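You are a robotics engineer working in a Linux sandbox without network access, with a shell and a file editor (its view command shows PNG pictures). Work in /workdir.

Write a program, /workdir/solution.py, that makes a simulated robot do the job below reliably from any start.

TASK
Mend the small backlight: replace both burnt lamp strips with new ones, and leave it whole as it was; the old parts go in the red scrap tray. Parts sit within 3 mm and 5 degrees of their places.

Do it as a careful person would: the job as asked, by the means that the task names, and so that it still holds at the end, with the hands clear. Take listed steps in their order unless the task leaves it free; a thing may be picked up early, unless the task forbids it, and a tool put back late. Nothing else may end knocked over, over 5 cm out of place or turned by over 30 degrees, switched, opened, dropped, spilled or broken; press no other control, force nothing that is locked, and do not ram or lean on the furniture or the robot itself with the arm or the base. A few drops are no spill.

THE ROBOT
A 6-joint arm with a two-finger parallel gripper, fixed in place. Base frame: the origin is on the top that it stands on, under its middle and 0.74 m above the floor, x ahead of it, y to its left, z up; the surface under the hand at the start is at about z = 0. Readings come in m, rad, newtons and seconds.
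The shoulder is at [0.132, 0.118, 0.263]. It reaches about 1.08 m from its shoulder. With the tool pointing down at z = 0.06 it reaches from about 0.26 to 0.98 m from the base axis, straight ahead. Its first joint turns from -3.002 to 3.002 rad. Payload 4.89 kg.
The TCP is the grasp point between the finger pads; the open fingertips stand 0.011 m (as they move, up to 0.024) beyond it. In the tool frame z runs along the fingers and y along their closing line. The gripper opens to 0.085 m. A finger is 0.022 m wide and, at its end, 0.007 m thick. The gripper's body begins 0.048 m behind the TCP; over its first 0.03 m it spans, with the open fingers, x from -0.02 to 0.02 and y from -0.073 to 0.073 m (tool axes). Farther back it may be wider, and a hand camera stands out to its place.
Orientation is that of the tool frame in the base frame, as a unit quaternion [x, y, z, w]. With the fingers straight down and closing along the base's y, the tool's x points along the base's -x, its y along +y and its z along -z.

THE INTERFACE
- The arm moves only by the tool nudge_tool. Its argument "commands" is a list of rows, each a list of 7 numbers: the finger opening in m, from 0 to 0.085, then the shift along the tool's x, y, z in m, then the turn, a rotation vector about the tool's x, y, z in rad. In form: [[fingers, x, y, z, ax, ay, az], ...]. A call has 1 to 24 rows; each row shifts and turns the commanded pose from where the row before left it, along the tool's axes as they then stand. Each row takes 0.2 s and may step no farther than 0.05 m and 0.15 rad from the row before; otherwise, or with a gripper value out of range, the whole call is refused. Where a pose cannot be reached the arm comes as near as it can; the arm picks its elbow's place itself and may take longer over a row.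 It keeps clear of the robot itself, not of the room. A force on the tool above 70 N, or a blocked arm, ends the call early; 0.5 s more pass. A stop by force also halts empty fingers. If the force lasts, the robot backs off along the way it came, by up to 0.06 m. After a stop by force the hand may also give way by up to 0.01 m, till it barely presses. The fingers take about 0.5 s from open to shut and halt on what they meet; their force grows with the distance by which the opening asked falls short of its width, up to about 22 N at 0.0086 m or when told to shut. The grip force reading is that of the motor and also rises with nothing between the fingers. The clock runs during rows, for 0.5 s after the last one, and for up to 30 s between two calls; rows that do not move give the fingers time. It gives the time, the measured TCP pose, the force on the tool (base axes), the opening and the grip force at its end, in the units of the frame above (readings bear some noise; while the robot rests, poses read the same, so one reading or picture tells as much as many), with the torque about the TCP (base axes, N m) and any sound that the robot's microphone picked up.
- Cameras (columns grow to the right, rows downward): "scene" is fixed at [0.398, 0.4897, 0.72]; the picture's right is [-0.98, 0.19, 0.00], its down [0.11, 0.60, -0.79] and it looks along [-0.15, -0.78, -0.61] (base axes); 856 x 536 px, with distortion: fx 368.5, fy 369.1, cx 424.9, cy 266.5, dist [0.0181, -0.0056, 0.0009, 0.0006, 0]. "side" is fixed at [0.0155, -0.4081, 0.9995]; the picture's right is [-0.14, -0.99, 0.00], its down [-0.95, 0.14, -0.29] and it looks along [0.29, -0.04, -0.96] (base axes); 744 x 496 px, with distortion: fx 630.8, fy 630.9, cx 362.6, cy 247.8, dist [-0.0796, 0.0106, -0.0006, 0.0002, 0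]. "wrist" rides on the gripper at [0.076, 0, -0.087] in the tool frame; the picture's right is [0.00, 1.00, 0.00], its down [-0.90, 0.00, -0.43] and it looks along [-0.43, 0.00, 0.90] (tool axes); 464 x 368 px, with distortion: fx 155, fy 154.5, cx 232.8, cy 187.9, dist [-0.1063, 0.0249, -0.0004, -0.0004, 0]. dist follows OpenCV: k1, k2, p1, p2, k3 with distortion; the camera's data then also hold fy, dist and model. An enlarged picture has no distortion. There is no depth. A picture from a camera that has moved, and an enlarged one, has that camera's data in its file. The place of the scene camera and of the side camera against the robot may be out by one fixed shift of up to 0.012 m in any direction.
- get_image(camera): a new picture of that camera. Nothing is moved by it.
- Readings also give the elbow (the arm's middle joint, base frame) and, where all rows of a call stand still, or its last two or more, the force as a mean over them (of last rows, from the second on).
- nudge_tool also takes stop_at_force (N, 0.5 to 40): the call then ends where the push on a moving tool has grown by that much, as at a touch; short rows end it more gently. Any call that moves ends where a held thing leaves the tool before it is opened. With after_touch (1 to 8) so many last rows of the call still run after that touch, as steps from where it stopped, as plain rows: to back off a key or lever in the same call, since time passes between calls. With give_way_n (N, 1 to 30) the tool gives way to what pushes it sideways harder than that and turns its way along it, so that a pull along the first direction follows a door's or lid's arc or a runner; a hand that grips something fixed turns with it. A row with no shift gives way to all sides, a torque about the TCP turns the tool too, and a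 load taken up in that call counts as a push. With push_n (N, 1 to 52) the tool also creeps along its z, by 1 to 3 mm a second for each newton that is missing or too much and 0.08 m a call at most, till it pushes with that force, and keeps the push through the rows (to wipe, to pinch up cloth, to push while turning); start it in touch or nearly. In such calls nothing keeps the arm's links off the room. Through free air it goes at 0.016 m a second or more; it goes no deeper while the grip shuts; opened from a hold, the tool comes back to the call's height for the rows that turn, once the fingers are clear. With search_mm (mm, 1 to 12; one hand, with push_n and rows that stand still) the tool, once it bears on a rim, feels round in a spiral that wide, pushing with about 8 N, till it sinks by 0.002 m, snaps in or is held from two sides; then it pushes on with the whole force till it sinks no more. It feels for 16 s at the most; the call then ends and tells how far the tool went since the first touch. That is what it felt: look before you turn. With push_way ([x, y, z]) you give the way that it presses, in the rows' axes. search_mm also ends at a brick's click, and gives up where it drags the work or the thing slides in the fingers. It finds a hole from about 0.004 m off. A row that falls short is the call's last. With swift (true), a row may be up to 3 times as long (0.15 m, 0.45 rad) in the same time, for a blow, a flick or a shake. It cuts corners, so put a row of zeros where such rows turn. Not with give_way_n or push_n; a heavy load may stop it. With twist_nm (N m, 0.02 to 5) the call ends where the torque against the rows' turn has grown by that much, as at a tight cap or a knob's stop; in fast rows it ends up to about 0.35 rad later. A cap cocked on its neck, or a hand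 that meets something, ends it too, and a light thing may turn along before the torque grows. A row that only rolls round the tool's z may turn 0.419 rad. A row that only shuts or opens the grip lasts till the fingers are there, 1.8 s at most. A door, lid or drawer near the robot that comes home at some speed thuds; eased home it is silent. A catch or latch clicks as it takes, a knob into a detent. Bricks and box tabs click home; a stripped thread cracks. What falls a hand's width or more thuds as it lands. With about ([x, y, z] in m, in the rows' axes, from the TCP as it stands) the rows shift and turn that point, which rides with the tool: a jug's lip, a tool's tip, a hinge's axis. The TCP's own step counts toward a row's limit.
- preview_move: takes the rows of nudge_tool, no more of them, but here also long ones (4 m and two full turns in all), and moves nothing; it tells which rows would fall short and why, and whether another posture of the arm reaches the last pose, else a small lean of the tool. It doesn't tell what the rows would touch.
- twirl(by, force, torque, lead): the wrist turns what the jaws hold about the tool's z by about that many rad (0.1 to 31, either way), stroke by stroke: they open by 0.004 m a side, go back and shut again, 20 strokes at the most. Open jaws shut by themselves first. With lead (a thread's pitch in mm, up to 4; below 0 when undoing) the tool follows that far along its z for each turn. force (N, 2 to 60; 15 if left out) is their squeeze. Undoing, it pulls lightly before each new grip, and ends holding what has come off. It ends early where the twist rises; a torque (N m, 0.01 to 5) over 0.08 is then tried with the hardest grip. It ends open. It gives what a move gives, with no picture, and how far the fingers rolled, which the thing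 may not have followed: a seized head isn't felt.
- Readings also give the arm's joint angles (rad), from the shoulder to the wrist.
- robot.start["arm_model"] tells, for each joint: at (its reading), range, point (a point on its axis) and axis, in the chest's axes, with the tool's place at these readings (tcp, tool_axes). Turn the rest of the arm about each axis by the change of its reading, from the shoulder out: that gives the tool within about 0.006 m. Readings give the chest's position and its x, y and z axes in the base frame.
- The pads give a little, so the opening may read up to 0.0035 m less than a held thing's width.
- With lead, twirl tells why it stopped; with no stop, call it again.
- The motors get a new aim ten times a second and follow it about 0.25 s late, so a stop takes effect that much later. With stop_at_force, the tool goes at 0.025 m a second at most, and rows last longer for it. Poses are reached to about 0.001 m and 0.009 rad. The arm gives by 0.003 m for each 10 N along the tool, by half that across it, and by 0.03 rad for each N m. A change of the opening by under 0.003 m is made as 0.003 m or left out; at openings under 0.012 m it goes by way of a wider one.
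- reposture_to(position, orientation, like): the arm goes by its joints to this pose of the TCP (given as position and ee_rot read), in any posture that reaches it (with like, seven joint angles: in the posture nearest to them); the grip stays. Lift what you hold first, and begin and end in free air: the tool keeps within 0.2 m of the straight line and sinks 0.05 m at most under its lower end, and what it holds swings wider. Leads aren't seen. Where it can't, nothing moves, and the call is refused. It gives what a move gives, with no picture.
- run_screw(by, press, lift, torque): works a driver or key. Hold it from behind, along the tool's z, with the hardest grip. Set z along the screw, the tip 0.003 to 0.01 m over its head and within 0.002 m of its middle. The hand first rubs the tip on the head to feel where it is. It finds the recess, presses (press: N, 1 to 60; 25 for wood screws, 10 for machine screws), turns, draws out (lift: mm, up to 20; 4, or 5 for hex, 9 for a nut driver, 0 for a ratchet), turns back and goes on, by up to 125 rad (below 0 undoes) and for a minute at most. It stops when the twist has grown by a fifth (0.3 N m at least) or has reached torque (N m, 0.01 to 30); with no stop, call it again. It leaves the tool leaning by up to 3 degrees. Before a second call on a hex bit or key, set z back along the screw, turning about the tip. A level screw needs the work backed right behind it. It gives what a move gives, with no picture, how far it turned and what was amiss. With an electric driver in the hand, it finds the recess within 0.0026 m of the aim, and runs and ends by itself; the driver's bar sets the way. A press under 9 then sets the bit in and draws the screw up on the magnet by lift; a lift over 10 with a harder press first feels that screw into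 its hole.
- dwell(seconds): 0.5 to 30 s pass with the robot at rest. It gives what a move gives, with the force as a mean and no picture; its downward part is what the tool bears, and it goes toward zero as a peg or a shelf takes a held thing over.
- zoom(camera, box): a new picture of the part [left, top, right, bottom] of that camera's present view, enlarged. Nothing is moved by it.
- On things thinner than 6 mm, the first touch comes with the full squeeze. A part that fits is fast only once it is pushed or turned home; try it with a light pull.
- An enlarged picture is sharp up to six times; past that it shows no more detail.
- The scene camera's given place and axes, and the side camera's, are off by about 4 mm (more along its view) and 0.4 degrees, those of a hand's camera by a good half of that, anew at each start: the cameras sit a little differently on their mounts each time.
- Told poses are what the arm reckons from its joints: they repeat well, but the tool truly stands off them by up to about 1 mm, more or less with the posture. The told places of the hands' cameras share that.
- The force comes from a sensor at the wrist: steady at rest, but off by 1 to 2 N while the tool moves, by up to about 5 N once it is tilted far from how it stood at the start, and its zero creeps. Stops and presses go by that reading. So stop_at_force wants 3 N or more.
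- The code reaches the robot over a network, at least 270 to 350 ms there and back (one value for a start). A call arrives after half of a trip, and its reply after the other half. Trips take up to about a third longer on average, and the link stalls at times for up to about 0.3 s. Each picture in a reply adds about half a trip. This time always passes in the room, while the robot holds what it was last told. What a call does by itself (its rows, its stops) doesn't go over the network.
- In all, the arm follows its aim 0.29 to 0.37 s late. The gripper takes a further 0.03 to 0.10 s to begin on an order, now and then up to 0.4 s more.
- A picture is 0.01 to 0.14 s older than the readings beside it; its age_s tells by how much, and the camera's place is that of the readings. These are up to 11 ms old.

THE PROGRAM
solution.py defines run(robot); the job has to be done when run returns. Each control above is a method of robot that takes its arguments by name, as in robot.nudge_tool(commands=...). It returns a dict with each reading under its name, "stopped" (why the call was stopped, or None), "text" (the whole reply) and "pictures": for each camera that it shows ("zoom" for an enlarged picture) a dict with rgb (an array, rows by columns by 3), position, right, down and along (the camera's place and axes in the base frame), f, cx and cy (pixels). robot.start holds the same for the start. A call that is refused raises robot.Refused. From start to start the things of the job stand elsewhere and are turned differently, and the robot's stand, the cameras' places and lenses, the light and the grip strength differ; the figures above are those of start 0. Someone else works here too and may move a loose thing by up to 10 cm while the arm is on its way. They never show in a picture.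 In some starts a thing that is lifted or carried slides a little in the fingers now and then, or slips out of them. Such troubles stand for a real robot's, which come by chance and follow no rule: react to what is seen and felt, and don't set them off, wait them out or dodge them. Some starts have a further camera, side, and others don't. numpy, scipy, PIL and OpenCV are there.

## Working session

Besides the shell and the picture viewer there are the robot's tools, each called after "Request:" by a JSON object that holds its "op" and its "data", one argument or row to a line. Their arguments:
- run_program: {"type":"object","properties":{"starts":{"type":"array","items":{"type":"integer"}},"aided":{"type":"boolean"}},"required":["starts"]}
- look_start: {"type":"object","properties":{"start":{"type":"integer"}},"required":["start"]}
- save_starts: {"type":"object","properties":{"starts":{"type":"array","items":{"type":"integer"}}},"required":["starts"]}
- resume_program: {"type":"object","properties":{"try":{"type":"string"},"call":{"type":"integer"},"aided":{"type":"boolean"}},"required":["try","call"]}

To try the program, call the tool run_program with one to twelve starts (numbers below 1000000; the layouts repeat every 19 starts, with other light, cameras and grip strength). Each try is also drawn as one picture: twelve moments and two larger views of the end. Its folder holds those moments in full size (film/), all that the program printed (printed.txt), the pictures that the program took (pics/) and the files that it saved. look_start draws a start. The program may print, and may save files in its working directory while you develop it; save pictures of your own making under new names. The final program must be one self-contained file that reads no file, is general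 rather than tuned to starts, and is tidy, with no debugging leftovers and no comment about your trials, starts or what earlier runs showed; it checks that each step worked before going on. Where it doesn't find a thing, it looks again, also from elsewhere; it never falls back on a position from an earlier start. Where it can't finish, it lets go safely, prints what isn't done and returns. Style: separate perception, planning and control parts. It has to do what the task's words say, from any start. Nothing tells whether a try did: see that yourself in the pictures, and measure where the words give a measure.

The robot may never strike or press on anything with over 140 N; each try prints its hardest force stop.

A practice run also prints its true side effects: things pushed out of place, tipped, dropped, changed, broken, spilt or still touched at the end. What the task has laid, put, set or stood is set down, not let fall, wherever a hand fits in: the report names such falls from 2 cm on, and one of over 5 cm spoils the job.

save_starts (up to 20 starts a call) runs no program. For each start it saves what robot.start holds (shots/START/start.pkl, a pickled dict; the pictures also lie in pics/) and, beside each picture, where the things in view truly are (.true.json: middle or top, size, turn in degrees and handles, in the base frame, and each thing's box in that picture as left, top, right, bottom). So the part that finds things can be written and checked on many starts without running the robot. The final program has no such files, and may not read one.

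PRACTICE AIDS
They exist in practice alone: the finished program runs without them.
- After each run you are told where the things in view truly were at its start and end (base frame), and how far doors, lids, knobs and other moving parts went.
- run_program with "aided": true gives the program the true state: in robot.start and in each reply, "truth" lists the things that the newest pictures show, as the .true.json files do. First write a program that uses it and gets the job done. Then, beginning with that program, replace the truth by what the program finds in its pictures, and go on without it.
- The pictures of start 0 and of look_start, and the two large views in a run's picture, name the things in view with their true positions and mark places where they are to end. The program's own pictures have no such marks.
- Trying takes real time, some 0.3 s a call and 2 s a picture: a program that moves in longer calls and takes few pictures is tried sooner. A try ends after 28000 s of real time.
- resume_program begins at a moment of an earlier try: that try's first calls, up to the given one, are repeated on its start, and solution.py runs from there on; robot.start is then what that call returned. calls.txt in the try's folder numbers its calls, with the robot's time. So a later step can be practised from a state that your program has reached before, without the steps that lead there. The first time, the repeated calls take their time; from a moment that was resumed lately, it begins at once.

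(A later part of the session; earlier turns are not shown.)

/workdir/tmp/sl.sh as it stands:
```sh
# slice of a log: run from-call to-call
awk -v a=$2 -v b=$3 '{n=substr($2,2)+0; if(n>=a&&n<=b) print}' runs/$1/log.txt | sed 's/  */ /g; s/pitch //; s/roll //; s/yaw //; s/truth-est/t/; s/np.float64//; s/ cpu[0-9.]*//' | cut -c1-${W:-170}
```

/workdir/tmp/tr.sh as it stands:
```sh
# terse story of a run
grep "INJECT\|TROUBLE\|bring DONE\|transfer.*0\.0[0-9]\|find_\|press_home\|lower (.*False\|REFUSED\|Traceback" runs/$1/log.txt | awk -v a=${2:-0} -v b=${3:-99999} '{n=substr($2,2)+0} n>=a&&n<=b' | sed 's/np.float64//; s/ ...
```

```bash
cd /workdir && sh tmp/tr.sh 016_start42 | grep -v "find_part" | cut -c1-105 | awk '{k=$0; sub(/^#[0-9]+ /,"",k); sub(/\(.*/,"",k); if(k==p){n++;next} if(n)print "   x"n; n=0; p=k; print}' | head -75; echo; sh tmp/tr.sh 016_start40 | cut -c1-110 | head -32
```

```text
#37 transfer ('peg', 'peg block', 48, (0.04, 0.013, '[-150.0 -56.0 48.6 | -90.0 0.0 0.0]'))
#47 INJECT drop peg [-198.2 -78.6 65.0 | -89.7 0.0 -0.2]
#49 leave !! injected slip
#63 transfer ('peg', 'backlight', 36, ((1.34), 0.013, '[-167.7 -106.2 43.6 | -106.1 29.6 3.3]'))
   x2
#99 leave !! a peg is not where it was expected
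#107 lower (np.False_, '[-291.8 -118.8 40.9 | -164.8 45.2 0.0]')
   x5
#153 leave !! a peg does not go into the peg block
#161 lower (np.False_, '[-171.7 -56.8 42.8 | 180.0 46.3 -0.3]')
#170 leave !! a peg cannot be brought to the backlight as it is held
#188 transfer ('peg', 'backlight', 36, (0.01, 0.013, '[5.2 44.4 39.3 | -120.3 -0.9 -0.1]'))
   x4
#246 leave !! a peg cannot be brought to the backlight as it is held
#246 leave !! a peg cannot be brought to the peg block as it is held
#246 leave !! a peg cannot be brought to the backlight as it is held
#260 transfer ('peg', 'backlight', 36, (0.01, 0.013, '[6.6 40.8 39.3 | -120.2 0.0 -0.5]'))
   x1
#281 leave !! a peg is not where it was expected
#294 transfer ('peg', 'backlight', 96, ((1.26), 0.013, '[-14.5 42.6 41.8 | -35.7 -44.4 8.2]'))
#310 lower (np.False_, '[-128.8 -57.4 42.0 | -0.0 45.1 0.1]')
   x1
#334 transfer ('peg', 'peg block', 48, (0.04, 0.013, '[-150.5 -56.3 47.8 | -90.0 0.1 0.1]'))
#338 take !! a peg is not where it was expected
#351 transfer ('peg', 'peg block', 48, ((0.13), 0.013, '[-144.4 -55.0 54.2 | -15.2 2.6 -4.2]'))
#371 bring DONE peg -> peg block real 744
#373 transfer ('burnt strip', 'scrap tray', 144, ((0.24), 0.018, '[-149.7 -0.3 47.4 | -89.7 -0.0 -0.0]'))
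#383 INJECT drop burnt strip [200.3 12.4 66.3 | -89.7 -0.2 0.2]
#385 leave !! injected slip
#400 transfer ('burnt strip', 'scrap tray', 144, ((0.41), 0.022, '[172.6 12.9 43.3 | -0.2 -34.5 0.1]'))
#420 bring DONE burnt strip -> scrap tray real 831
#422 transfer ('new strip', 'backlight', 1, ((0.24), 0.018, '[-270.3 24.5 43.6 | -90.1 0.2 0.0]'))
#432 INJECT drop new strip [-173.7 4.2 64.3 | -89.9 0.2 -0.4]
#434 leave !! injected slip
#451 transfer ('new strip', 'backlight', 1, ((0.48), 0.018, '[-173.5 7.2 48.0 | -89.9 -4.7 -0.1]'))
#472 bring DONE new strip -> backlight real 918
#474 transfer ('peg', 'backlight', 24, (0.04, 0.013, '[-270.1 -112.1 46.0 | -90.0 0.0 0.0]'))
#484 INJECT drop peg [-222.0 -90.8 65.6 | 150.1 -0.1 -0.0]
#486 leave !! injected slip
#500 transfer ('peg', 'backlight', 36, ((0.69), 0.013, '[-244.5 -87.2 37.2 | -155.7 30.0 6.2]'))
   x2
#541 lower (np.False_, '[-150.8 -80.3 44.1 | -90.1 44.9 0.1]')
   x5
#587 leave !! a peg does not go into the backlight
#595 lower (np.False_, '[-309.1 -119.1 40.1 | -15.0 45.9 -0.0]')
   x5
#641 leave !! a peg does not go into the peg block
#649 lower (np.False_, '[-128.9 -57.1 43.4 | -0.4 46.1 -0.1]')
   x1
#671 leave !! a peg is not where it was expected
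#684 transfer ('peg', 'backlight', 24, (0.04, 0.013, '[-140.0 -55.4 52.3 | -165.3 -16.7 -3.7]'))
#700 lower (np.False_, '[-149.6 -56.1 47.8 | -120.1 -0.2 0.0]')
   x1
#723 bring DONE peg -> backlight real 1455
#725 transfer ('peg', 'peg block', 48, (0.04, 0.013, '[50.2 -56.0 47.9 | -90.1 -0.0 0.1]'))
#733 INJECT shift peg block [-269.8 -174.8 -0.5 | 3.0 -0.0 0.0]
#737 leave !! the peg block is not where it was
   x1
#749 lower (np.False_, '[49.2 -55.9 48.4 | -90.0 0.3 0.1]')
   x5
#795 leave !! a peg does not go into the backlight
#795 leave !! a peg cannot be brought to the backlight as it is held
#805 find_fixture
#817 transfer ('peg', 'peg block', 48, ((0.58), 0.013, '[49.5 -73.8 52.6 | -93.3 33.4 -3.3]'))
#841 bring DONE peg -> peg block real 1766
#843 transfer ('burnt strip', 'backlight', 96, ((0.24), 0.018, '[50.1 0.0 46.7 | -90.2 -0.0 -0.0]'))
#851 INJECT shift backlight [-4.0 69.7 0.1 | 9.9 0.0 -0.1]
#855 leave !! the backlight is not where it was
   x1
#869 find_fixture
#958 transfer ('burnt strip', 'backlight', 96, ((0.24), 0.018, '[-102.7 52.2 45.8 | -80.2 4.9 -0.2]'))
   x8
#1193 bring !! the backlight is not where it was

#37 transfer ('peg', 'peg block', 48, ((0.25), 0.013, '[-150.0 -53.5 50.0 | -90.0 -15.0 0.0]'))
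#47 INJECT drop peg [-221.3 -88.9 65.5 | -108.1 0.1 0.3]
#49 leave !! injected slip
#61 find_part
#63 transfer ('peg', 'peg block', 48, (0.28, 0.013, '[-223.4 -88.6 42.7 | 178.5 -14.9 0.1]'))
#83 bring DONE peg -> peg block real 183
#85 transfer ('burnt strip', 'scrap tray', 144, ((0.24), 0.018, '[-150.0 -0.4 47.0 | -90.0 -0.0 -0.0]'))
#95 INJECT drop burnt strip [116.9 7.6 64.0 | -89.8 -0.1 0.2]
#97 leave !! injected slip
#112 find_part
#114 transfer ('burnt strip', 'scrap tray', 144, (0.04, 0.022, '[116.6 8.3 47.8 | -0.0 0.3 -0.9]'))
#133 bring DONE burnt strip -> scrap tray real 273
#135 transfer ('new strip', 'backlight', 1, ((0.24), 0.018, '[-270.3 24.6 43.9 | -90.0 0.1 0.4]'))
#145 INJECT drop new strip [-197.5 9.7 65.2 | -89.6 0.1 0.3]
#147 leave !! injected slip
#212 look_from !! there is no way to a viewpoint
#212 look_from !! there is no way to a viewpoint
#225 find_part
#227 transfer ('new strip', 'backlight', 1, ((0.24), 0.018, '[-330.0 24.6 43.8 | -90.0 0.1 -0.3]'))
#248 bring DONE new strip -> backlight real 497
#250 transfer ('peg', 'backlight', 24, ((0.25), 0.013, '[-268.9 -110.4 47.4 | -120.1 -15.0 -0.0]'))
#260 INJECT drop peg [-245.8 -101.4 64.6 | 120.3 0.2 -0.2]
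#262 leave !! injected slip
#274 find_part
#285 find_part
#296 find_part
#307 find_part
#318 find_part
#329 find_part
#340 find_part
#351 find_part
#362 find_part
```

```bash
cd /workdir && sh tmp/sl.sh 016_start42 738 750 | grep -v "preview\|None)$" | cut -c1-165; sh tmp/sl.sh 016_start42 841 843 | grep -v "preview" | cut -c1-130|tail -4;  sh tmp/sl.sh 016_start42 851 962 | grep "fit\|match\|TROUBLE\|find_" | cut -c1-165 | head -14; sh tmp/sl.sh 016_start42 96 107 | grep "fit\|lower" | cut -c1-165; sh tmp/sl.sh 016_start42 530 541 | grep "fit\|lower\|f10" | cut -c1-165; sh tmp/sl.sh 016_start40 263 275 | grep "fit" | cut -c1-165
```

```text
1127.4 #738 placement [-239.8 -173.3 19.6 | -87.0 0.0 0.0]
1130.5 #739 mv4 g0 f- [-240.9 -173.2 90.4 | -86.8 -0.2 0.3] F [-0.8 -1.5 -1. ] w13.1/32 
1130.5 #741 fit161 peg n1 like 0.95 [-240.0 -173.1 64.5 | -86.8 0.1 0.3] moved [ 0.1 -0.3 -0. ] [-0. -0. -0.] t [2. 1.5 0.5]
1130.5 #741 fit162 fixture3 n1 like 0.01 [-270.1 -168.6 0.1 | 3.4 -0.0 -0.0] moved [-0. 6.3 0.1] [-0. -0. 0.4] 
1130.5 #741 leave TROUBLE the peg block is not where it was
1130.5 #742 placement [50.1 -56.0 23.1 | -90.1 -0.0 0.0]
1135.7 #743 mv14 g0 f- [49.2 -56.0 91.5 | -89.9 -0.2 0.1] F [-1.4 -1.1 -0.7] w13.1/32 
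1135.7 #745 fit163 peg n1 like 0.90 [50.0 -56.6 66.5 | -89.9 -0.6 -0.1] moved [0.6 0. 0.9] [-0.1 -0.7 -0. ] t [ 1.3 0.3 -0.5]
1135.7 #745 fit164 fixture90 n1 like 0.99 [0.1 -0.1 0.3 | -0.0 0.0 -0.0] moved [-0.1 -0.2 0.3] [-0. 0. 0.] 
1139.3 #746 mv3 g0 f6 [49.5 -55.4 61.4 | -89.9 0.2 0.1] F [-1.1 -1.5 -1. ] w13.1/31 
1140.6 #747 mv2 g0 f6 [49.2 -55.6 58.1 | -89.9 0.2 0.1] F [-0.3 -0.7 -0.3] w13.1/32 
1142.1 #748 mv12 g0 f10 [49.0 -55.4 56.9 | -89.9 0.3 -0.0] F [-0.8 0. -1.4] w12.9/32 stopped in row 3: the force on the tool changed by as much as was aske
1143.4 #749 mv1 g0 f- [49.0 -55.4 57.0 | -89.9 0.2 0.1] F [-0.6 -0. -1.2] w12.9/31 
1143.4 #749 lower (np.False_, '[49.2 -55.9 48.4 | -90.0 0.3 0.1]')
1145.9 #750 mv5 g0 f38 [49.2 -55.7 90.2 | -89.9 0.2 0.1] F [-0.8 -0.9 -1.2] w12.9/32 
1276.0 #841 bring DONE peg -> peg block real 1766
1276.0 #841 transfer ('burnt strip', 'scrap tray', 144, None)
1276.0 #841 transfer ('burnt strip', 'scrap tray', 144, None)
1276.0 #843 transfer ('burnt strip', 'backlight', 96, ((0.24), 0.018000000000000002, '[50.1 0.0 46.7 | -90.2 -0.0 -0.0]'))
1295.3 #855 fit187 burnt strip n1 like 0.95 [-101.9 51.3 64.7 | -80.0 -0.6 0.1] moved [0.3 0.7 0.1] [ 0.1 0.1 -0. ] t [ 1.6 0.5 -0.7]
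1295.3 #855 fit188 fixture78 n1 like 0.07 [-3.1 66.8 0.5 | 8.4 0.0 -0.0] moved [ 0.3 -3. 0.5] [-0. 0. -1.4] 
1295.3 #855 leave TROUBLE the backlight is not where it was
1298.5 #859 fit189 burnt strip n1 like 0.95 [-101.9 53.6 65.5 | -80.1 0.1 0.2] moved [-0.2 0.2 -0.1] [ 0.1 0.2 -0. ] t [ 1.7 0.9 -0.5]
1298.5 #859 fit190 fixture78 n1 like 0.07 [-2.8 65.6 0.4 | 7.9 0.0 -0.0] moved [ 0.4 -4.2 0.4] [-0. 0. -2.] 
1298.5 #859 leave TROUBLE the backlight is not where it was
1314.6 #866 match_looks (0.67, (array([ 478.7, -294.7]), 180))
1319.0 #869 fit191 fixture78 n1 like 0.98 [0.0 -0.1 -0.3 | -0.1 0.0 0.0] moved [ 0.1 -1.7 -0.3] [0. 0. 0.1] 
1319.0 #869 find_fixture
1322.1 #873 fit192 burnt strip n96 like 0.34 [-265.7 20.4 19.9 | -90.1 0.2 96.9] moved [9.5 9.9 9.9] [96.9 -0.1 -0.3] t [110.8 -5.9 -4.7]
1322.1 #874 fit193 burnt strip n96 like 0.76 [88.7 -1.1 6.5 | 0.1 -1.0 174.4] moved [-12.8 -0.1 -3.5] [ -0.2 -178.8 -8.8] t [-59.9 -0.6 20.5]
1322.1 #875 fit194 burnt strip n96 like 0.72 [-97.3 30.6 24.3 | -81.6 9.0 167.1] moved [13.3 3.1 14.3] [166.8 -3.9 -13.8] t [ 6.7 -21.9 1.6]
1322.1 #876 fit195 burnt strip n96 like 0.34 [-281.4 -90.5 9.1 | -98.7 0.3 41.5] moved [-1.1 2. -0.9] [41.5 0.4 -0. ] t [ 95.5 -116.6 4.4]
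1335.8 #882 fit196 burnt strip n97 like 0.44 [85.7 -0.1 13.3 | 0.0 0.2 173.6] moved [-2.8 -0.3 -6.9] [-0.7 -1.2 -0. ] t [-62.9 0.4 13.7]
 163.4 #99 fit016 peg n1 like 0.43 [-150.4 -56.0 64.4 | 0.2 0.2 -0.2] moved [ 0.2 0.2 -0.5] [-0. -0. -0.] t [4.9 0.4 0.6]
 163.4 #99 fit017 peg n30 like 0.49 [-153.9 -56.7 63.9 | 0.1 12.3 -0.2] moved [-3.3 -0.5 -1. ] [-0.1 12.1 -0. ] t [ 2.9 -0.3 1.2]
 167.9 #103 fit018 peg n1 like 0.84 [-269.9 -110.9 64.7 | 15.0 -0.1 -0.1] moved [ 0.2 0.5 -0.5] [-0. 0.2 -0. ] t [5.3 1.8 0.3]
 167.9 #103 fit019 fixture3 n1 like 0.97 [-300.2 -112.6 0.6 | 0.2 -0.0 0.0] moved [-0.2 -1.6 0.6] [ 0. -0. 0.2] 
 176.0 #107 lower (np.False_, '[-291.8 -118.8 40.9 | -164.8 45.2 0.0]')
 832.5 #537 fit114 peg n1 like 0.89 [-150.0 -55.0 65.1 | 89.9 0.1 0.4] moved [ 0.5 -0.8 -1. ] [0. 0. 0.] t [1.4 5.4 0.9]
 832.5 #537 fit115 fixture90 n1 like 0.71 [0.3 -1.8 -0.1 | -0.2 -0.0 -0.1] moved [ 1.1 -1.8 -0.1] [-0.1 -0. -0.2] 
 839.4 #540 mv12 g0 f10 [-151.6 -80.6 51.4 | -90.0 45.0 0.2] F [3. 0.1 0.8] w12.9/32 stopped in row 7: the force on the tool changed by as much as was aske
 840.6 #541 lower (np.False_, '[-150.8 -80.3 44.1 | -90.1 44.9 0.1]')
 421.8 #268 fit068 peg n39 like 0.96 [-238.2 -108.0 13.2 | 33.2 87.3 84.9] moved [ 5.4 3.6 10.2] [ 105. 33.6 -103.7] t [-0.8 -0.4 1.8]
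 430.4 #274 fit069 peg n40 like 0.95 [-238.2 -108.5 14.7 | 37.1 80.9 88.5] moved [-1.5 -0.2 0.3] [-0.2 0. 6.4] t [-0.4 -0.4 0.3]
```

```bash
cd /workdir && ls && wc -l src/*.py && cat build.sh && ls runs | tail -20
```

```text
__pycache__
build.sh
dev
pics
runs
shots
solution.py
src
start0
tmp
  259 src/a_geometry.py
  168 src/b_parts.py
  292 src/c_see.py
  415 src/d_plan.py
  419 src/e_control.py
  146 src/f_job.py
 1699 total
cd /workdir; cat src/[a-f]_*.py > solution.py; [ "$1" = final ] || cat dev/shim.py $1 >> solution.py; python3 -m pyflakes solution.py 2>/dev/null; python3 -m py_compile solution.py; wc -l solution.py
013_start10
013_start11
013_start12
013_start14
013_start17
013_start6
013_start9
014_start0
015_start20
015_start22
015_start23
015_start24
015_start25
015_start27
015_start30
015_start32
016_start39
016_start40
016_start42
016_start56
```

```bash
cd /workdir && cat src/a_geometry.py src/b_parts.py
```

```text
"""Mend the small backlight: swap both burnt lamp strips for new ones.

For each burnt strip the robot parks its spacer peg in the wooden block, lays
the strip in the scrap tray, plugs a new strip in and pushes the peg home again.

The file has six parts: geometry, the parts, perception, planning, control and
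the job. Lengths are in metres unless a text says mm, angles are in radians and
poses are 4 x 4 matrices.
"""
import copy
import functools
import itertools
from dataclasses import dataclass, field

import cv2
import numpy as np
from scipy import linalg, ndimage
from scipy.spatial import ConvexHull
from scipy.spatial.transform import Rotation

# ======================================================================
# Geometry
# ======================================================================

MM = 0.001
DEG = np.pi / 180
X, Y, Z = np.eye(3)


class Trouble(Exception):
    """A step did not work out as it should."""


def first_of(results):
    """The first result that is not None, or None."""
    return next((result for result in results if result is not None), None)


def unit(v):
    v = np.asarray(v, float)
    return v / np.maximum(np.linalg.norm(v, axis=-1, keepdims=True), 1e-12)


def turn(vector):
    return cv2.Rodrigues(np.asarray(vector, float))[0]


def rotvec(matrix):
    return Rotation.from_matrix(matrix[:3, :3]).as_rotvec()


def pose(position=(0, 0, 0), rotation=None):
    out = np.eye(4)
    out[:3, 3] = position
    if rotation is not None:
        out[:3, :3] = rotation
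    return out


def offset(x=0.0, y=0.0, z=0.0):
    """A shift given in mm."""
    return pose(np.array([x, y, z]) * MM)


def spin(axis, angle):
    return pose(rotation=turn(np.asarray(axis, float) * angle))


def inverse(frame):
    return pose(-frame[:3, :3].T @ frame[:3, 3], frame[:3, :3].T)


def carry(frame, points):
    """Points given in a frame, as seen from outside that frame."""
    return np.asarray(points, float) @ frame[:3, :3].T + frame[:3, 3]


def shifted(frame, step):
    return pose(frame[:3, 3] + step, frame[:3, :3])


def nudged(frame, change):
    """The frame moved by three shifts and three turns along its own axes."""
    return frame @ pose(change[:3], turn(change[3:6]))


def departure(reference, frame):
    """The three shifts and three turns that take the reference to the frame."""
    change = inverse(reference) @ frame
    return np.r_[change[:3, 3], rotvec(change)]


def gap(first, second):
    """Distance and angle between two poses."""
    return tuple(np.linalg.norm(departure(first, second).reshape(2, 3), axis=1))


def angle_between(a, b):
    return np.arccos(np.clip(unit(a) @ unit(b), -1, 1))


def swing(a, b):
    """Rotation vector of the shortest turn that takes direction a to b."""
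    return unit(np.cross(a, b)) * angle_between(a, b)


def wrapped(angle):
    return (angle + np.pi) % (2 * np.pi) - np.pi


def heading(angle):
    return np.array([np.cos(angle), np.sin(angle), 0.0])


def frame_from(position, x_axis, z_axis):
    z = unit(z_axis)
    x = unit(x_axis - (x_axis @ z) * z)
    return pose(position, np.column_stack([x, np.cross(z, x), z]))


def yaw_of(frame):
    return np.arctan2(frame[1, 0], frame[0, 0])


def levelled(frame):
    """The frame set flat on the table."""
    return pose(frame[:3, 3] * [1, 1, 0]) @ spin(Z, yaw_of(frame))


def ring(centre, radius):
    """Points on a level circle."""
    return centre + radius * np.array([heading(angle) for angle in np.arange(12) * 30 * DEG])


def lattice(*axes):
    """All points with the given coordinates, one array axis for each of them."""
    return np.stack(np.meshgrid(*axes, indexing="ij"), axis=-1).astype(float)


class Solid:
    """A convex body: its bounding planes and points spread along its edges."""

    def __init__(self, corners, colour=None, spacing=4 * MM):
        self.corners, self.colour, self.spacing = np.asarray(corners, float), colour, spacing
        hull = ConvexHull(self.corners)
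        self.planes = np.unique(hull.equations.round(6), axis=0)
        edges = []
        for face, neighbours in enumerate(hull.neighbors if colour else []):
            for skip, other in enumerate(neighbours):
                normals = hull.equations[[face, other], :3]
                if other < face or normals[0] @ normals[1] > 0.9999:
                    continue
                a, b = self.corners[np.delete(hull.simplices[face], skip)]
                length = np.linalg.norm(b - a)
                count = int(np.ceil(length / spacing)) if length > 0.35 * MM else 0
                edges += [np.r_[a + (i + 0.5) / count * (b - a), unit(b - a), normals.ravel(), length / count]
                          for i in range(count)]
        self.edges = np.array(edges).reshape(-1, 13)

    def placed(self, frame):
        moved, rotation = copy.copy(self), frame[:3, :3]
        normals = self.planes[:, :3] @ rotation.T
        directions = (self.edges[:, 3:12].reshape(-1, 3) @ rotation.T).reshape(-1, 9)
        moved.corners = carry(frame, self.corners)
        moved.planes = np.column_stack([normals, self.planes[:, 3] - normals @ frame[:3, 3]])
        moved.edges = np.hstack([carry(frame, self.edges[:, :3]), directions, self.edges[:, 12:]])
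        return moved

    def crossing(self, origins, ends):
        """How far along each line from origin to end it enters the body; inf for a miss."""
        outside = origins @ self.planes[:, :3].T + self.planes[:, 3]
        rate = (ends - origins) @ self.planes[:, :3].T
        rate = np.where(np.abs(rate) < 1e-12, 1e-12, rate)
        enter = np.where(rate < 0, -outside / rate, -np.inf).max(axis=-1)
        leave = np.where(rate > 0, -outside / rate, np.inf).min(axis=-1)
        return np.where((enter < leave) & (leave > 0), enter, np.inf)

    def top(self, spots):
        """The height of the body's top over each spot on the ground; -inf beside it."""
        return 1 - self.crossing(spots + Z, spots)

    def clearance(self, points):
        """A lower bound on each point's distance from the body; below zero inside."""
        return (points @ self.planes[:, :3].T + self.planes[:, 3]).max(axis=-1)

    def skin(self):
        """Points spread over the body's surface."""
        bounds = zip(self.corners.min(axis=0), self.corners.max(axis=0))
        points = lattice(*[np.linspace(a, b, int(np.ceil((b - a) / self.spacing)) + 1) for a, b in bounds])
        depth = -self.clearance(points)
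        return np.vstack([self.corners, points[(depth > -0.1 * MM) & (depth < 0.7 * self.spacing)]])


def box(xs, ys, zs, colour=None, bevel=0.0, spacing=4):
    """A cuboid between the given bounds, its edges bevelled if asked; all in mm."""
    corners = lattice(xs, ys, zs).reshape(-1, 3)
    inward = np.sign(corners.mean(axis=0) - corners) * bevel
    return Solid(np.vstack([corners + inward * keep for keep in 1 - np.eye(3)]) * MM, colour, spacing * MM)


def lathed(x, rings, colour=None, sides=12, oval=1.0, spacing=2):
    """A round body about an upright axis at x; rings are (radius, height), all in mm."""
    angles = np.arange(sides) * 2 * np.pi / sides
    stretch = np.sqrt(2 * np.pi / sides / np.sin(2 * np.pi / sides))
    return Solid(np.array([[x + r * stretch * oval * np.cos(a), r * stretch * np.sin(a), z]
                           for r, z in rings for a in angles]) * MM, colour, spacing * MM)


class Shape:
    """A thing's form and looks, as convex bodies; those without a colour only hide others.

    A shaded thing also shows the edges that lie inside its outline, as steps in brightness.
    """

    def __init__(self, solids, shaded=False):
        self.solids, self.shaded = list(solids), shaded
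        self.edges = np.vstack([s.edges for s in solids])
        self.owner = np.concatenate([np.full(len(s.edges), i) for i, s in enumerate(solids)])
        self.colours = np.array([str(s.colour) for s in solids])
        self.corners = np.vstack([s.corners for s in solids])
        self.middles = np.array([s.corners.mean(axis=0) for s in solids])
        self.radii = np.array([np.linalg.norm(s.corners - m, axis=1).max() for s, m in zip(solids, self.middles)])

    def placed(self, frame):
        return [solid.placed(frame) for solid in self.solids]

    def skin(self):
        return np.vstack([solid.skin() for solid in self.solids])

    def crossings(self, eye, ends):
        """For each body and each line from the eye, how far along the line it enters."""
        towards = self.middles - eye
        misses = (towards ** 2).sum(axis=1)[:, None] - (towards @ unit(ends - eye).T) ** 2
        near = misses < self.radii[:, None] ** 2
        depth = np.full(near.shape, np.inf)
        for index in np.flatnonzero(near.any(axis=1)):
            depth[index, near[index]] = self.solids[index].crossing(eye, ends[near[index]])
        return depth

    def outline(self, eye, in_sight):
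        """Points of the visible edges, with outward normals, lengths, owners and the colours that mark them."""
        points, tangents, first, second = (self.edges[:, i:i + 3] for i in range(0, 12, 3))
        rays = unit(points - eye)
        faces_seen = sum((face * rays).sum(axis=1) < 0 for face in (first, second))
        crease = (faces_seen == 2) & ((first * second).sum(axis=1) < 0.5) & self.shaded
        rim = np.flatnonzero((faces_seen == 1) | crease)
        rim = rim[in_sight(points[rim])]
        points, owner = points[rim], self.owner[rim]
        normals = np.cross(tangents[rim], rays[rim])
        lengths = self.edges[rim, 12] * np.linalg.norm(normals, axis=1)
        normals = unit(normals) * np.copysign(1, (normals * (first + second)[rim]).sum(axis=1))[:, None]
        depth = self.crossings(eye, points + 0.4 * MM * normals)
        depth[owner, np.arange(len(owner))] = np.inf
        nearest, behind = depth.min(axis=0), self.colours[depth.argmin(axis=0)]
        hidden = (nearest - 1) * np.linalg.norm(points - eye, axis=1) < -1.2 * MM
        inner = crease[rim] | (np.isfinite(nearest) & (behind == self.colours[owner]))
        keep = ~hidden & (~inner | self.shaded)
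        return points[keep], normals[keep], lengths[keep], owner[keep], np.where(inner, "shade", self.colours[owner])[keep]


# ======================================================================
# The parts
#
# The job board's frame has x along the row of strips towards the tray and y
# along the strips, away from the pegs. A strip's frame lies on top of its
# circuit board, with x towards its hole; a peg's lies at its shoulder.
# ======================================================================

PAD_TIP = 23.8 * MM
PAD_HALF_WIDTH = 11 * MM
FULLY_OPEN = 0.085
WRIST_LENGTH = 0.242
HOLE_X = 56
LENS_XS = (-79, -31, 31, 79)
SLOT_XS = (-150, -50, 50, 150)
PAN_FLOOR = 14
TRAY_FLOOR = 12
PIN_LENGTH = 8 * MM

STRIP_SEATS = [offset(x, 0, 23) @ spin(Z, -90 * DEG) for x in SLOT_XS]
PEG_SEATS = [seat @ offset(HOLE_X) for seat in STRIP_SEATS]
BLOCK_PLACE = offset(-300, -111)
BLOCK_HOLES = [offset(x, 0, 20) for x in (30, -30)]
TRAY_PLACE = offset(305)
SPARES_PLACE = offset(-330, 35, 15)


@functools.lru_cache(maxsize=None)
def finger_shape(opening_mm):
    """The two pads and their links, in the tool's frame."""
    half, tip = opening_mm / 2, PAD_TIP / MM - 13.2 * (opening_mm / 85) ** 2.7
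    pads = [box((-11, 11), (s * half, s * (half + 7.5)), (tip - 38, tip), spacing=2.5) for s in (1, -1)]
    links = [box((-x, x), (s * inner, s * outer), (tip - top, tip - bottom), spacing=6) for s in (1, -1)
             for x, inner, outer, bottom, top in [(9, half + 7, half + 16, 11, 40), (17, half + 6, half + 30, 30, 60)]]
    knuckles = [(20, 0.6 * half, half + 33, 44), (21, 0, 64 + 0.28 * half, 80), (21, 0, 64 + 0.28 * half, 112)]
    links += [Solid(np.vstack([lattice((-x, x), (s * inner, s * outer), [tip - back]).reshape(-1, 3)
                               for x, inner, outer, back in knuckles]) * MM, spacing=6 * MM) for s in (1, -1)]
    return Shape(pads + links)


PALM = Shape([box((-22, 22), (-45, 45), (-80, -46), spacing=8), box((-66, -30), (-24, 24), (-135, -72), spacing=8),
              lathed(0, [(48, -300), (48, -76)], spacing=12), box((58, 112), (-24, 24), (-125, -72), spacing=8)])


@dataclass(frozen=True, eq=False)
class Grip:
    """A way to hold a thing: the tool's pose in its frame; only a firm one can plug it in."""
    tool: np.ndarray
    width: float
    cost: float
    firm: bool

    @property
    def opening(self):
        return max(self.width + 8 * MM, 14 * MM)


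def pinches(across, width, length, heights, firm=False, avoid=None):
    """Grips on two faces that lie width apart along the axis across; sizes in mm."""
    along = np.cross(across, Z)
    face = lattice(np.linspace(-length / 2, length / 2, 9), np.linspace(*heights, 9)).reshape(-1, 2) * MM
    face = face[:, :1] * along + face[:, 1:] * Z
    sweep = box((-12, 12), (-width / 2 - 11, width / 2 + 11), (PAD_TIP / MM - 38, PAD_TIP / MM + 0.9))
    grips = []
    for angle, way in itertools.product(np.arange(-180, 180, 15) * DEG, (1, -1)):
        facing = turn(across * angle) @ frame_from(np.zeros(3), way * along, -Z)[:3, :3]
        for depth, side in itertools.product((-1, 0, 1.5, 3, 4.4, 6), (0, -3, 3, -6, 6, -8, 8)):
            tool = pose(face.mean(axis=0) + facing @ [side * MM, 0, depth * MM - PAD_TIP], facing)
            local = carry(inverse(tool), face)
            cover = np.mean((np.abs(local[:, 0]) < PAD_HALF_WIDTH) & (local[:, 2] < PAD_TIP))
            if cover > 0.3 and (avoid is None or sweep.clearance(carry(inverse(tool), avoid)).min() > 0):
                cost = 3 * max(0.75 - cover, 0) + 0.04 * abs(side) + 0.01 * depth
                grips.append(Grip(tool, width * MM, cost, firm and abs(angle) < 31 * DEG))
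    return grips


def strip_grips():
    """By the connector's sides, by its ends, or by the blade under it."""
    board = lattice([0], np.linspace(-9, 9, 19), [-1.6, 0]).reshape(-1, 3) * MM
    return (pinches(Y, 18, 22, (0, 12), firm=True) + pinches(X, 22, 18, (0, 12), avoid=board)
            + pinches(X, 3.2, 9.6, (-8, -2), avoid=board))


def peg_grips():
    """By its barrel, or, where it lies against something, by its two ends."""
    lying = offset(z=7) @ spin(X, 90 * DEG)
    by_ends = [Grip(lying @ grip.tool, grip.width, grip.cost + 2, False) for grip in pinches(Y, 30, 3, (-1.5, 1.5))]
    return pinches(Y, 13, 1, (0, 12.5), firm=True) + [grip for grip in by_ends if grip.tool[0, 2] > 0.99]


def strip_shape(burnt):
    solids = [box((-93, 93), (-9, 9), (-1.6, 0), "yellow" if burnt else "white"),
              box((-11, 11), (-9, 9), (0, 12), "yellow" if burnt else "white", bevel=0.6),
              box((-1.6, 1.6), (-4.8, 4.8), (-8, -1.6), "yellow", bevel=0.5, spacing=2),
              lathed(HOLE_X, [(2.8, -1.65), (2.8, 0.05)], "dark")]
    for x in LENS_XS:
        charred = burnt and x != LENS_XS[1]
        solids += [lathed(x, [(7.5, 0), (7.5, 2.6), (5.2, 5.2)], None if charred else "white"),
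                   lathed(x, [(8.3, 0), (8.3, 0.2)], "dark", oval=1.6) if charred
                   else lathed(x, [(1.6, 5.2), (1.6, 5.4)], "yellow", sides=8)]
    return Shape(solids)


def pan_shape():
    solids = [box((-210, 210), (-120, 120), (8, PAN_FLOOR)), box((-180, 180), (-9, 9), (14.5, 15), "green", spacing=6)]
    for s in (1, -1):
        solids += [box((s * 207, s * 215), (-125, 125), (8, 26)), box((-215, 215), (s * 117, s * 125), (8, 26))]
    for x in SLOT_XS:
        solids += [box((x - 11, x + 11), (-11, 11), (PAN_FLOOR, 21.4), "black", spacing=2),
                   lathed(0, [(2.7, 21.4), (2.7, 21.5)], "dark").placed(offset(x, -HOLE_X))]
        for s in (1, -1):
            solids += [box((x - 7, x + 7), (s * 11, s * 91), (PAN_FLOOR, 21.4)),
                       box((x + s * 10, x + s * 14), (76, 88), (PAN_FLOOR, 27))]
    return Shape(solids)


def tray_shape():
    walls = [box((s * 52, s * 57.5), (-122.5, 122.5), (8, 33), "red") for s in (1, -1)]
    walls += [box((-57.5, 57.5), (s * 117, s * 122.5), (8, 33), "red") for s in (1, -1)]
    return Shape([box((-57.5, 57.5), (-122.5, 122.5), (8, TRAY_FLOOR), "red")] + walls)


def block_shape():
    holes = [lathed(0, [(3, 0), (3, 0.1)], "black").placed(hole) for hole in BLOCK_HOLES]
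    return Shape([box((-55, 55), (-15, 15), (8, 20), "yellow")] + holes)


@dataclass(frozen=True, eq=False)
class Kind:
    """A sort of thing: the colour that gives it away, ways to hold it, turns that leave it the same."""
    name: str
    shape: Shape
    cue: str = None
    grips: list = field(default_factory=list)
    twins: tuple = (np.eye(4),)
    looks: list = None


NEW_STRIP = Kind("new strip", strip_shape(burnt=False), "white", strip_grips())
BURNT_STRIP = Kind("burnt strip", strip_shape(burnt=True), "yellow", NEW_STRIP.grips)
PEG = Kind("peg", Shape([lathed(0, [(6.45, 0), (6.45, 12.5)], "blue", sides=16),
                         lathed(0, [(4, 12.5), (1.1, 22)], "blue"), lathed(0, [(1.1, 22), (1.1, 22.05)], "blue"),
                         lathed(0, [(1.4, -8), (2.3, -7), (2.3, 0)], "blue")], shaded=True),
           "blue", peg_grips(), tuple(spin(Z, k * 15 * DEG) for k in range(24)))

# The fixtures also have rough looks from above: bodies with red, green and blue, the lowest first.
SLATE = (58, 58, 62)
PAN = Kind("backlight", pan_shape(), looks=(
    [(box((-220, 220), (-130, 130), (0, 8)), (48, 47, 48)), (box((-207, 207), (-117, 117), (0, 8)), (120, 122, 118)),
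     (box((-180, 180), (-9, 9), (0, 8)), (30, 85, 55))]
    + [(NEW_STRIP.shape.solids[0].placed(seat), (170, 155, 125)) for seat in STRIP_SEATS]
    + [(PEG.shape.solids[0].placed(seat), (25, 70, 140)) for seat in PEG_SEATS]))
TRAY = Kind("scrap tray", tray_shape(), looks=[(box((-66, 66), (-131, 131), (0, 8)), SLATE),
                                               (tray_shape().solids[0], (140, 30, 28))])
BLOCK = Kind("peg block", block_shape(), looks=[(box((-60, 65), (-22, 30), (0, 8)), SLATE),
                                                (block_shape().solids[0], (185, 140, 90))])

JOB_BOARD = box((-360, 370), (-135, 135), (0, 8))
RAILS = [box((x - 6, x + 6), ys, (8, 18)) for x in (-270, -330) for ys in ((-65, 22), (27.5, 115))]
BOARD_LOOKS = ([(JOB_BOARD, SLATE)] + PAN.looks + [(rail, (150, 130, 100)) for rail in RAILS]
               + [(solid.placed(place), rgb) for kind, place in ((TRAY, TRAY_PLACE), (BLOCK, BLOCK_PLACE))
                  for solid, rgb in kind.looks[1:]])
LEAFLET_AND_WALLS = [Solid(np.array([[x, y, z] for x in (-300, 340) for y, z in
                                     ((150, 0), (300, 280), (450, 280), (450, 0))]) * MM),
                     box((-900, 700), (395, 450), (0, 900)), box((600, 700), (-700, 450), (0, 900))]
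ROBOT_STAND = box((-155, 155), (-220, 155), (0, 104))
```

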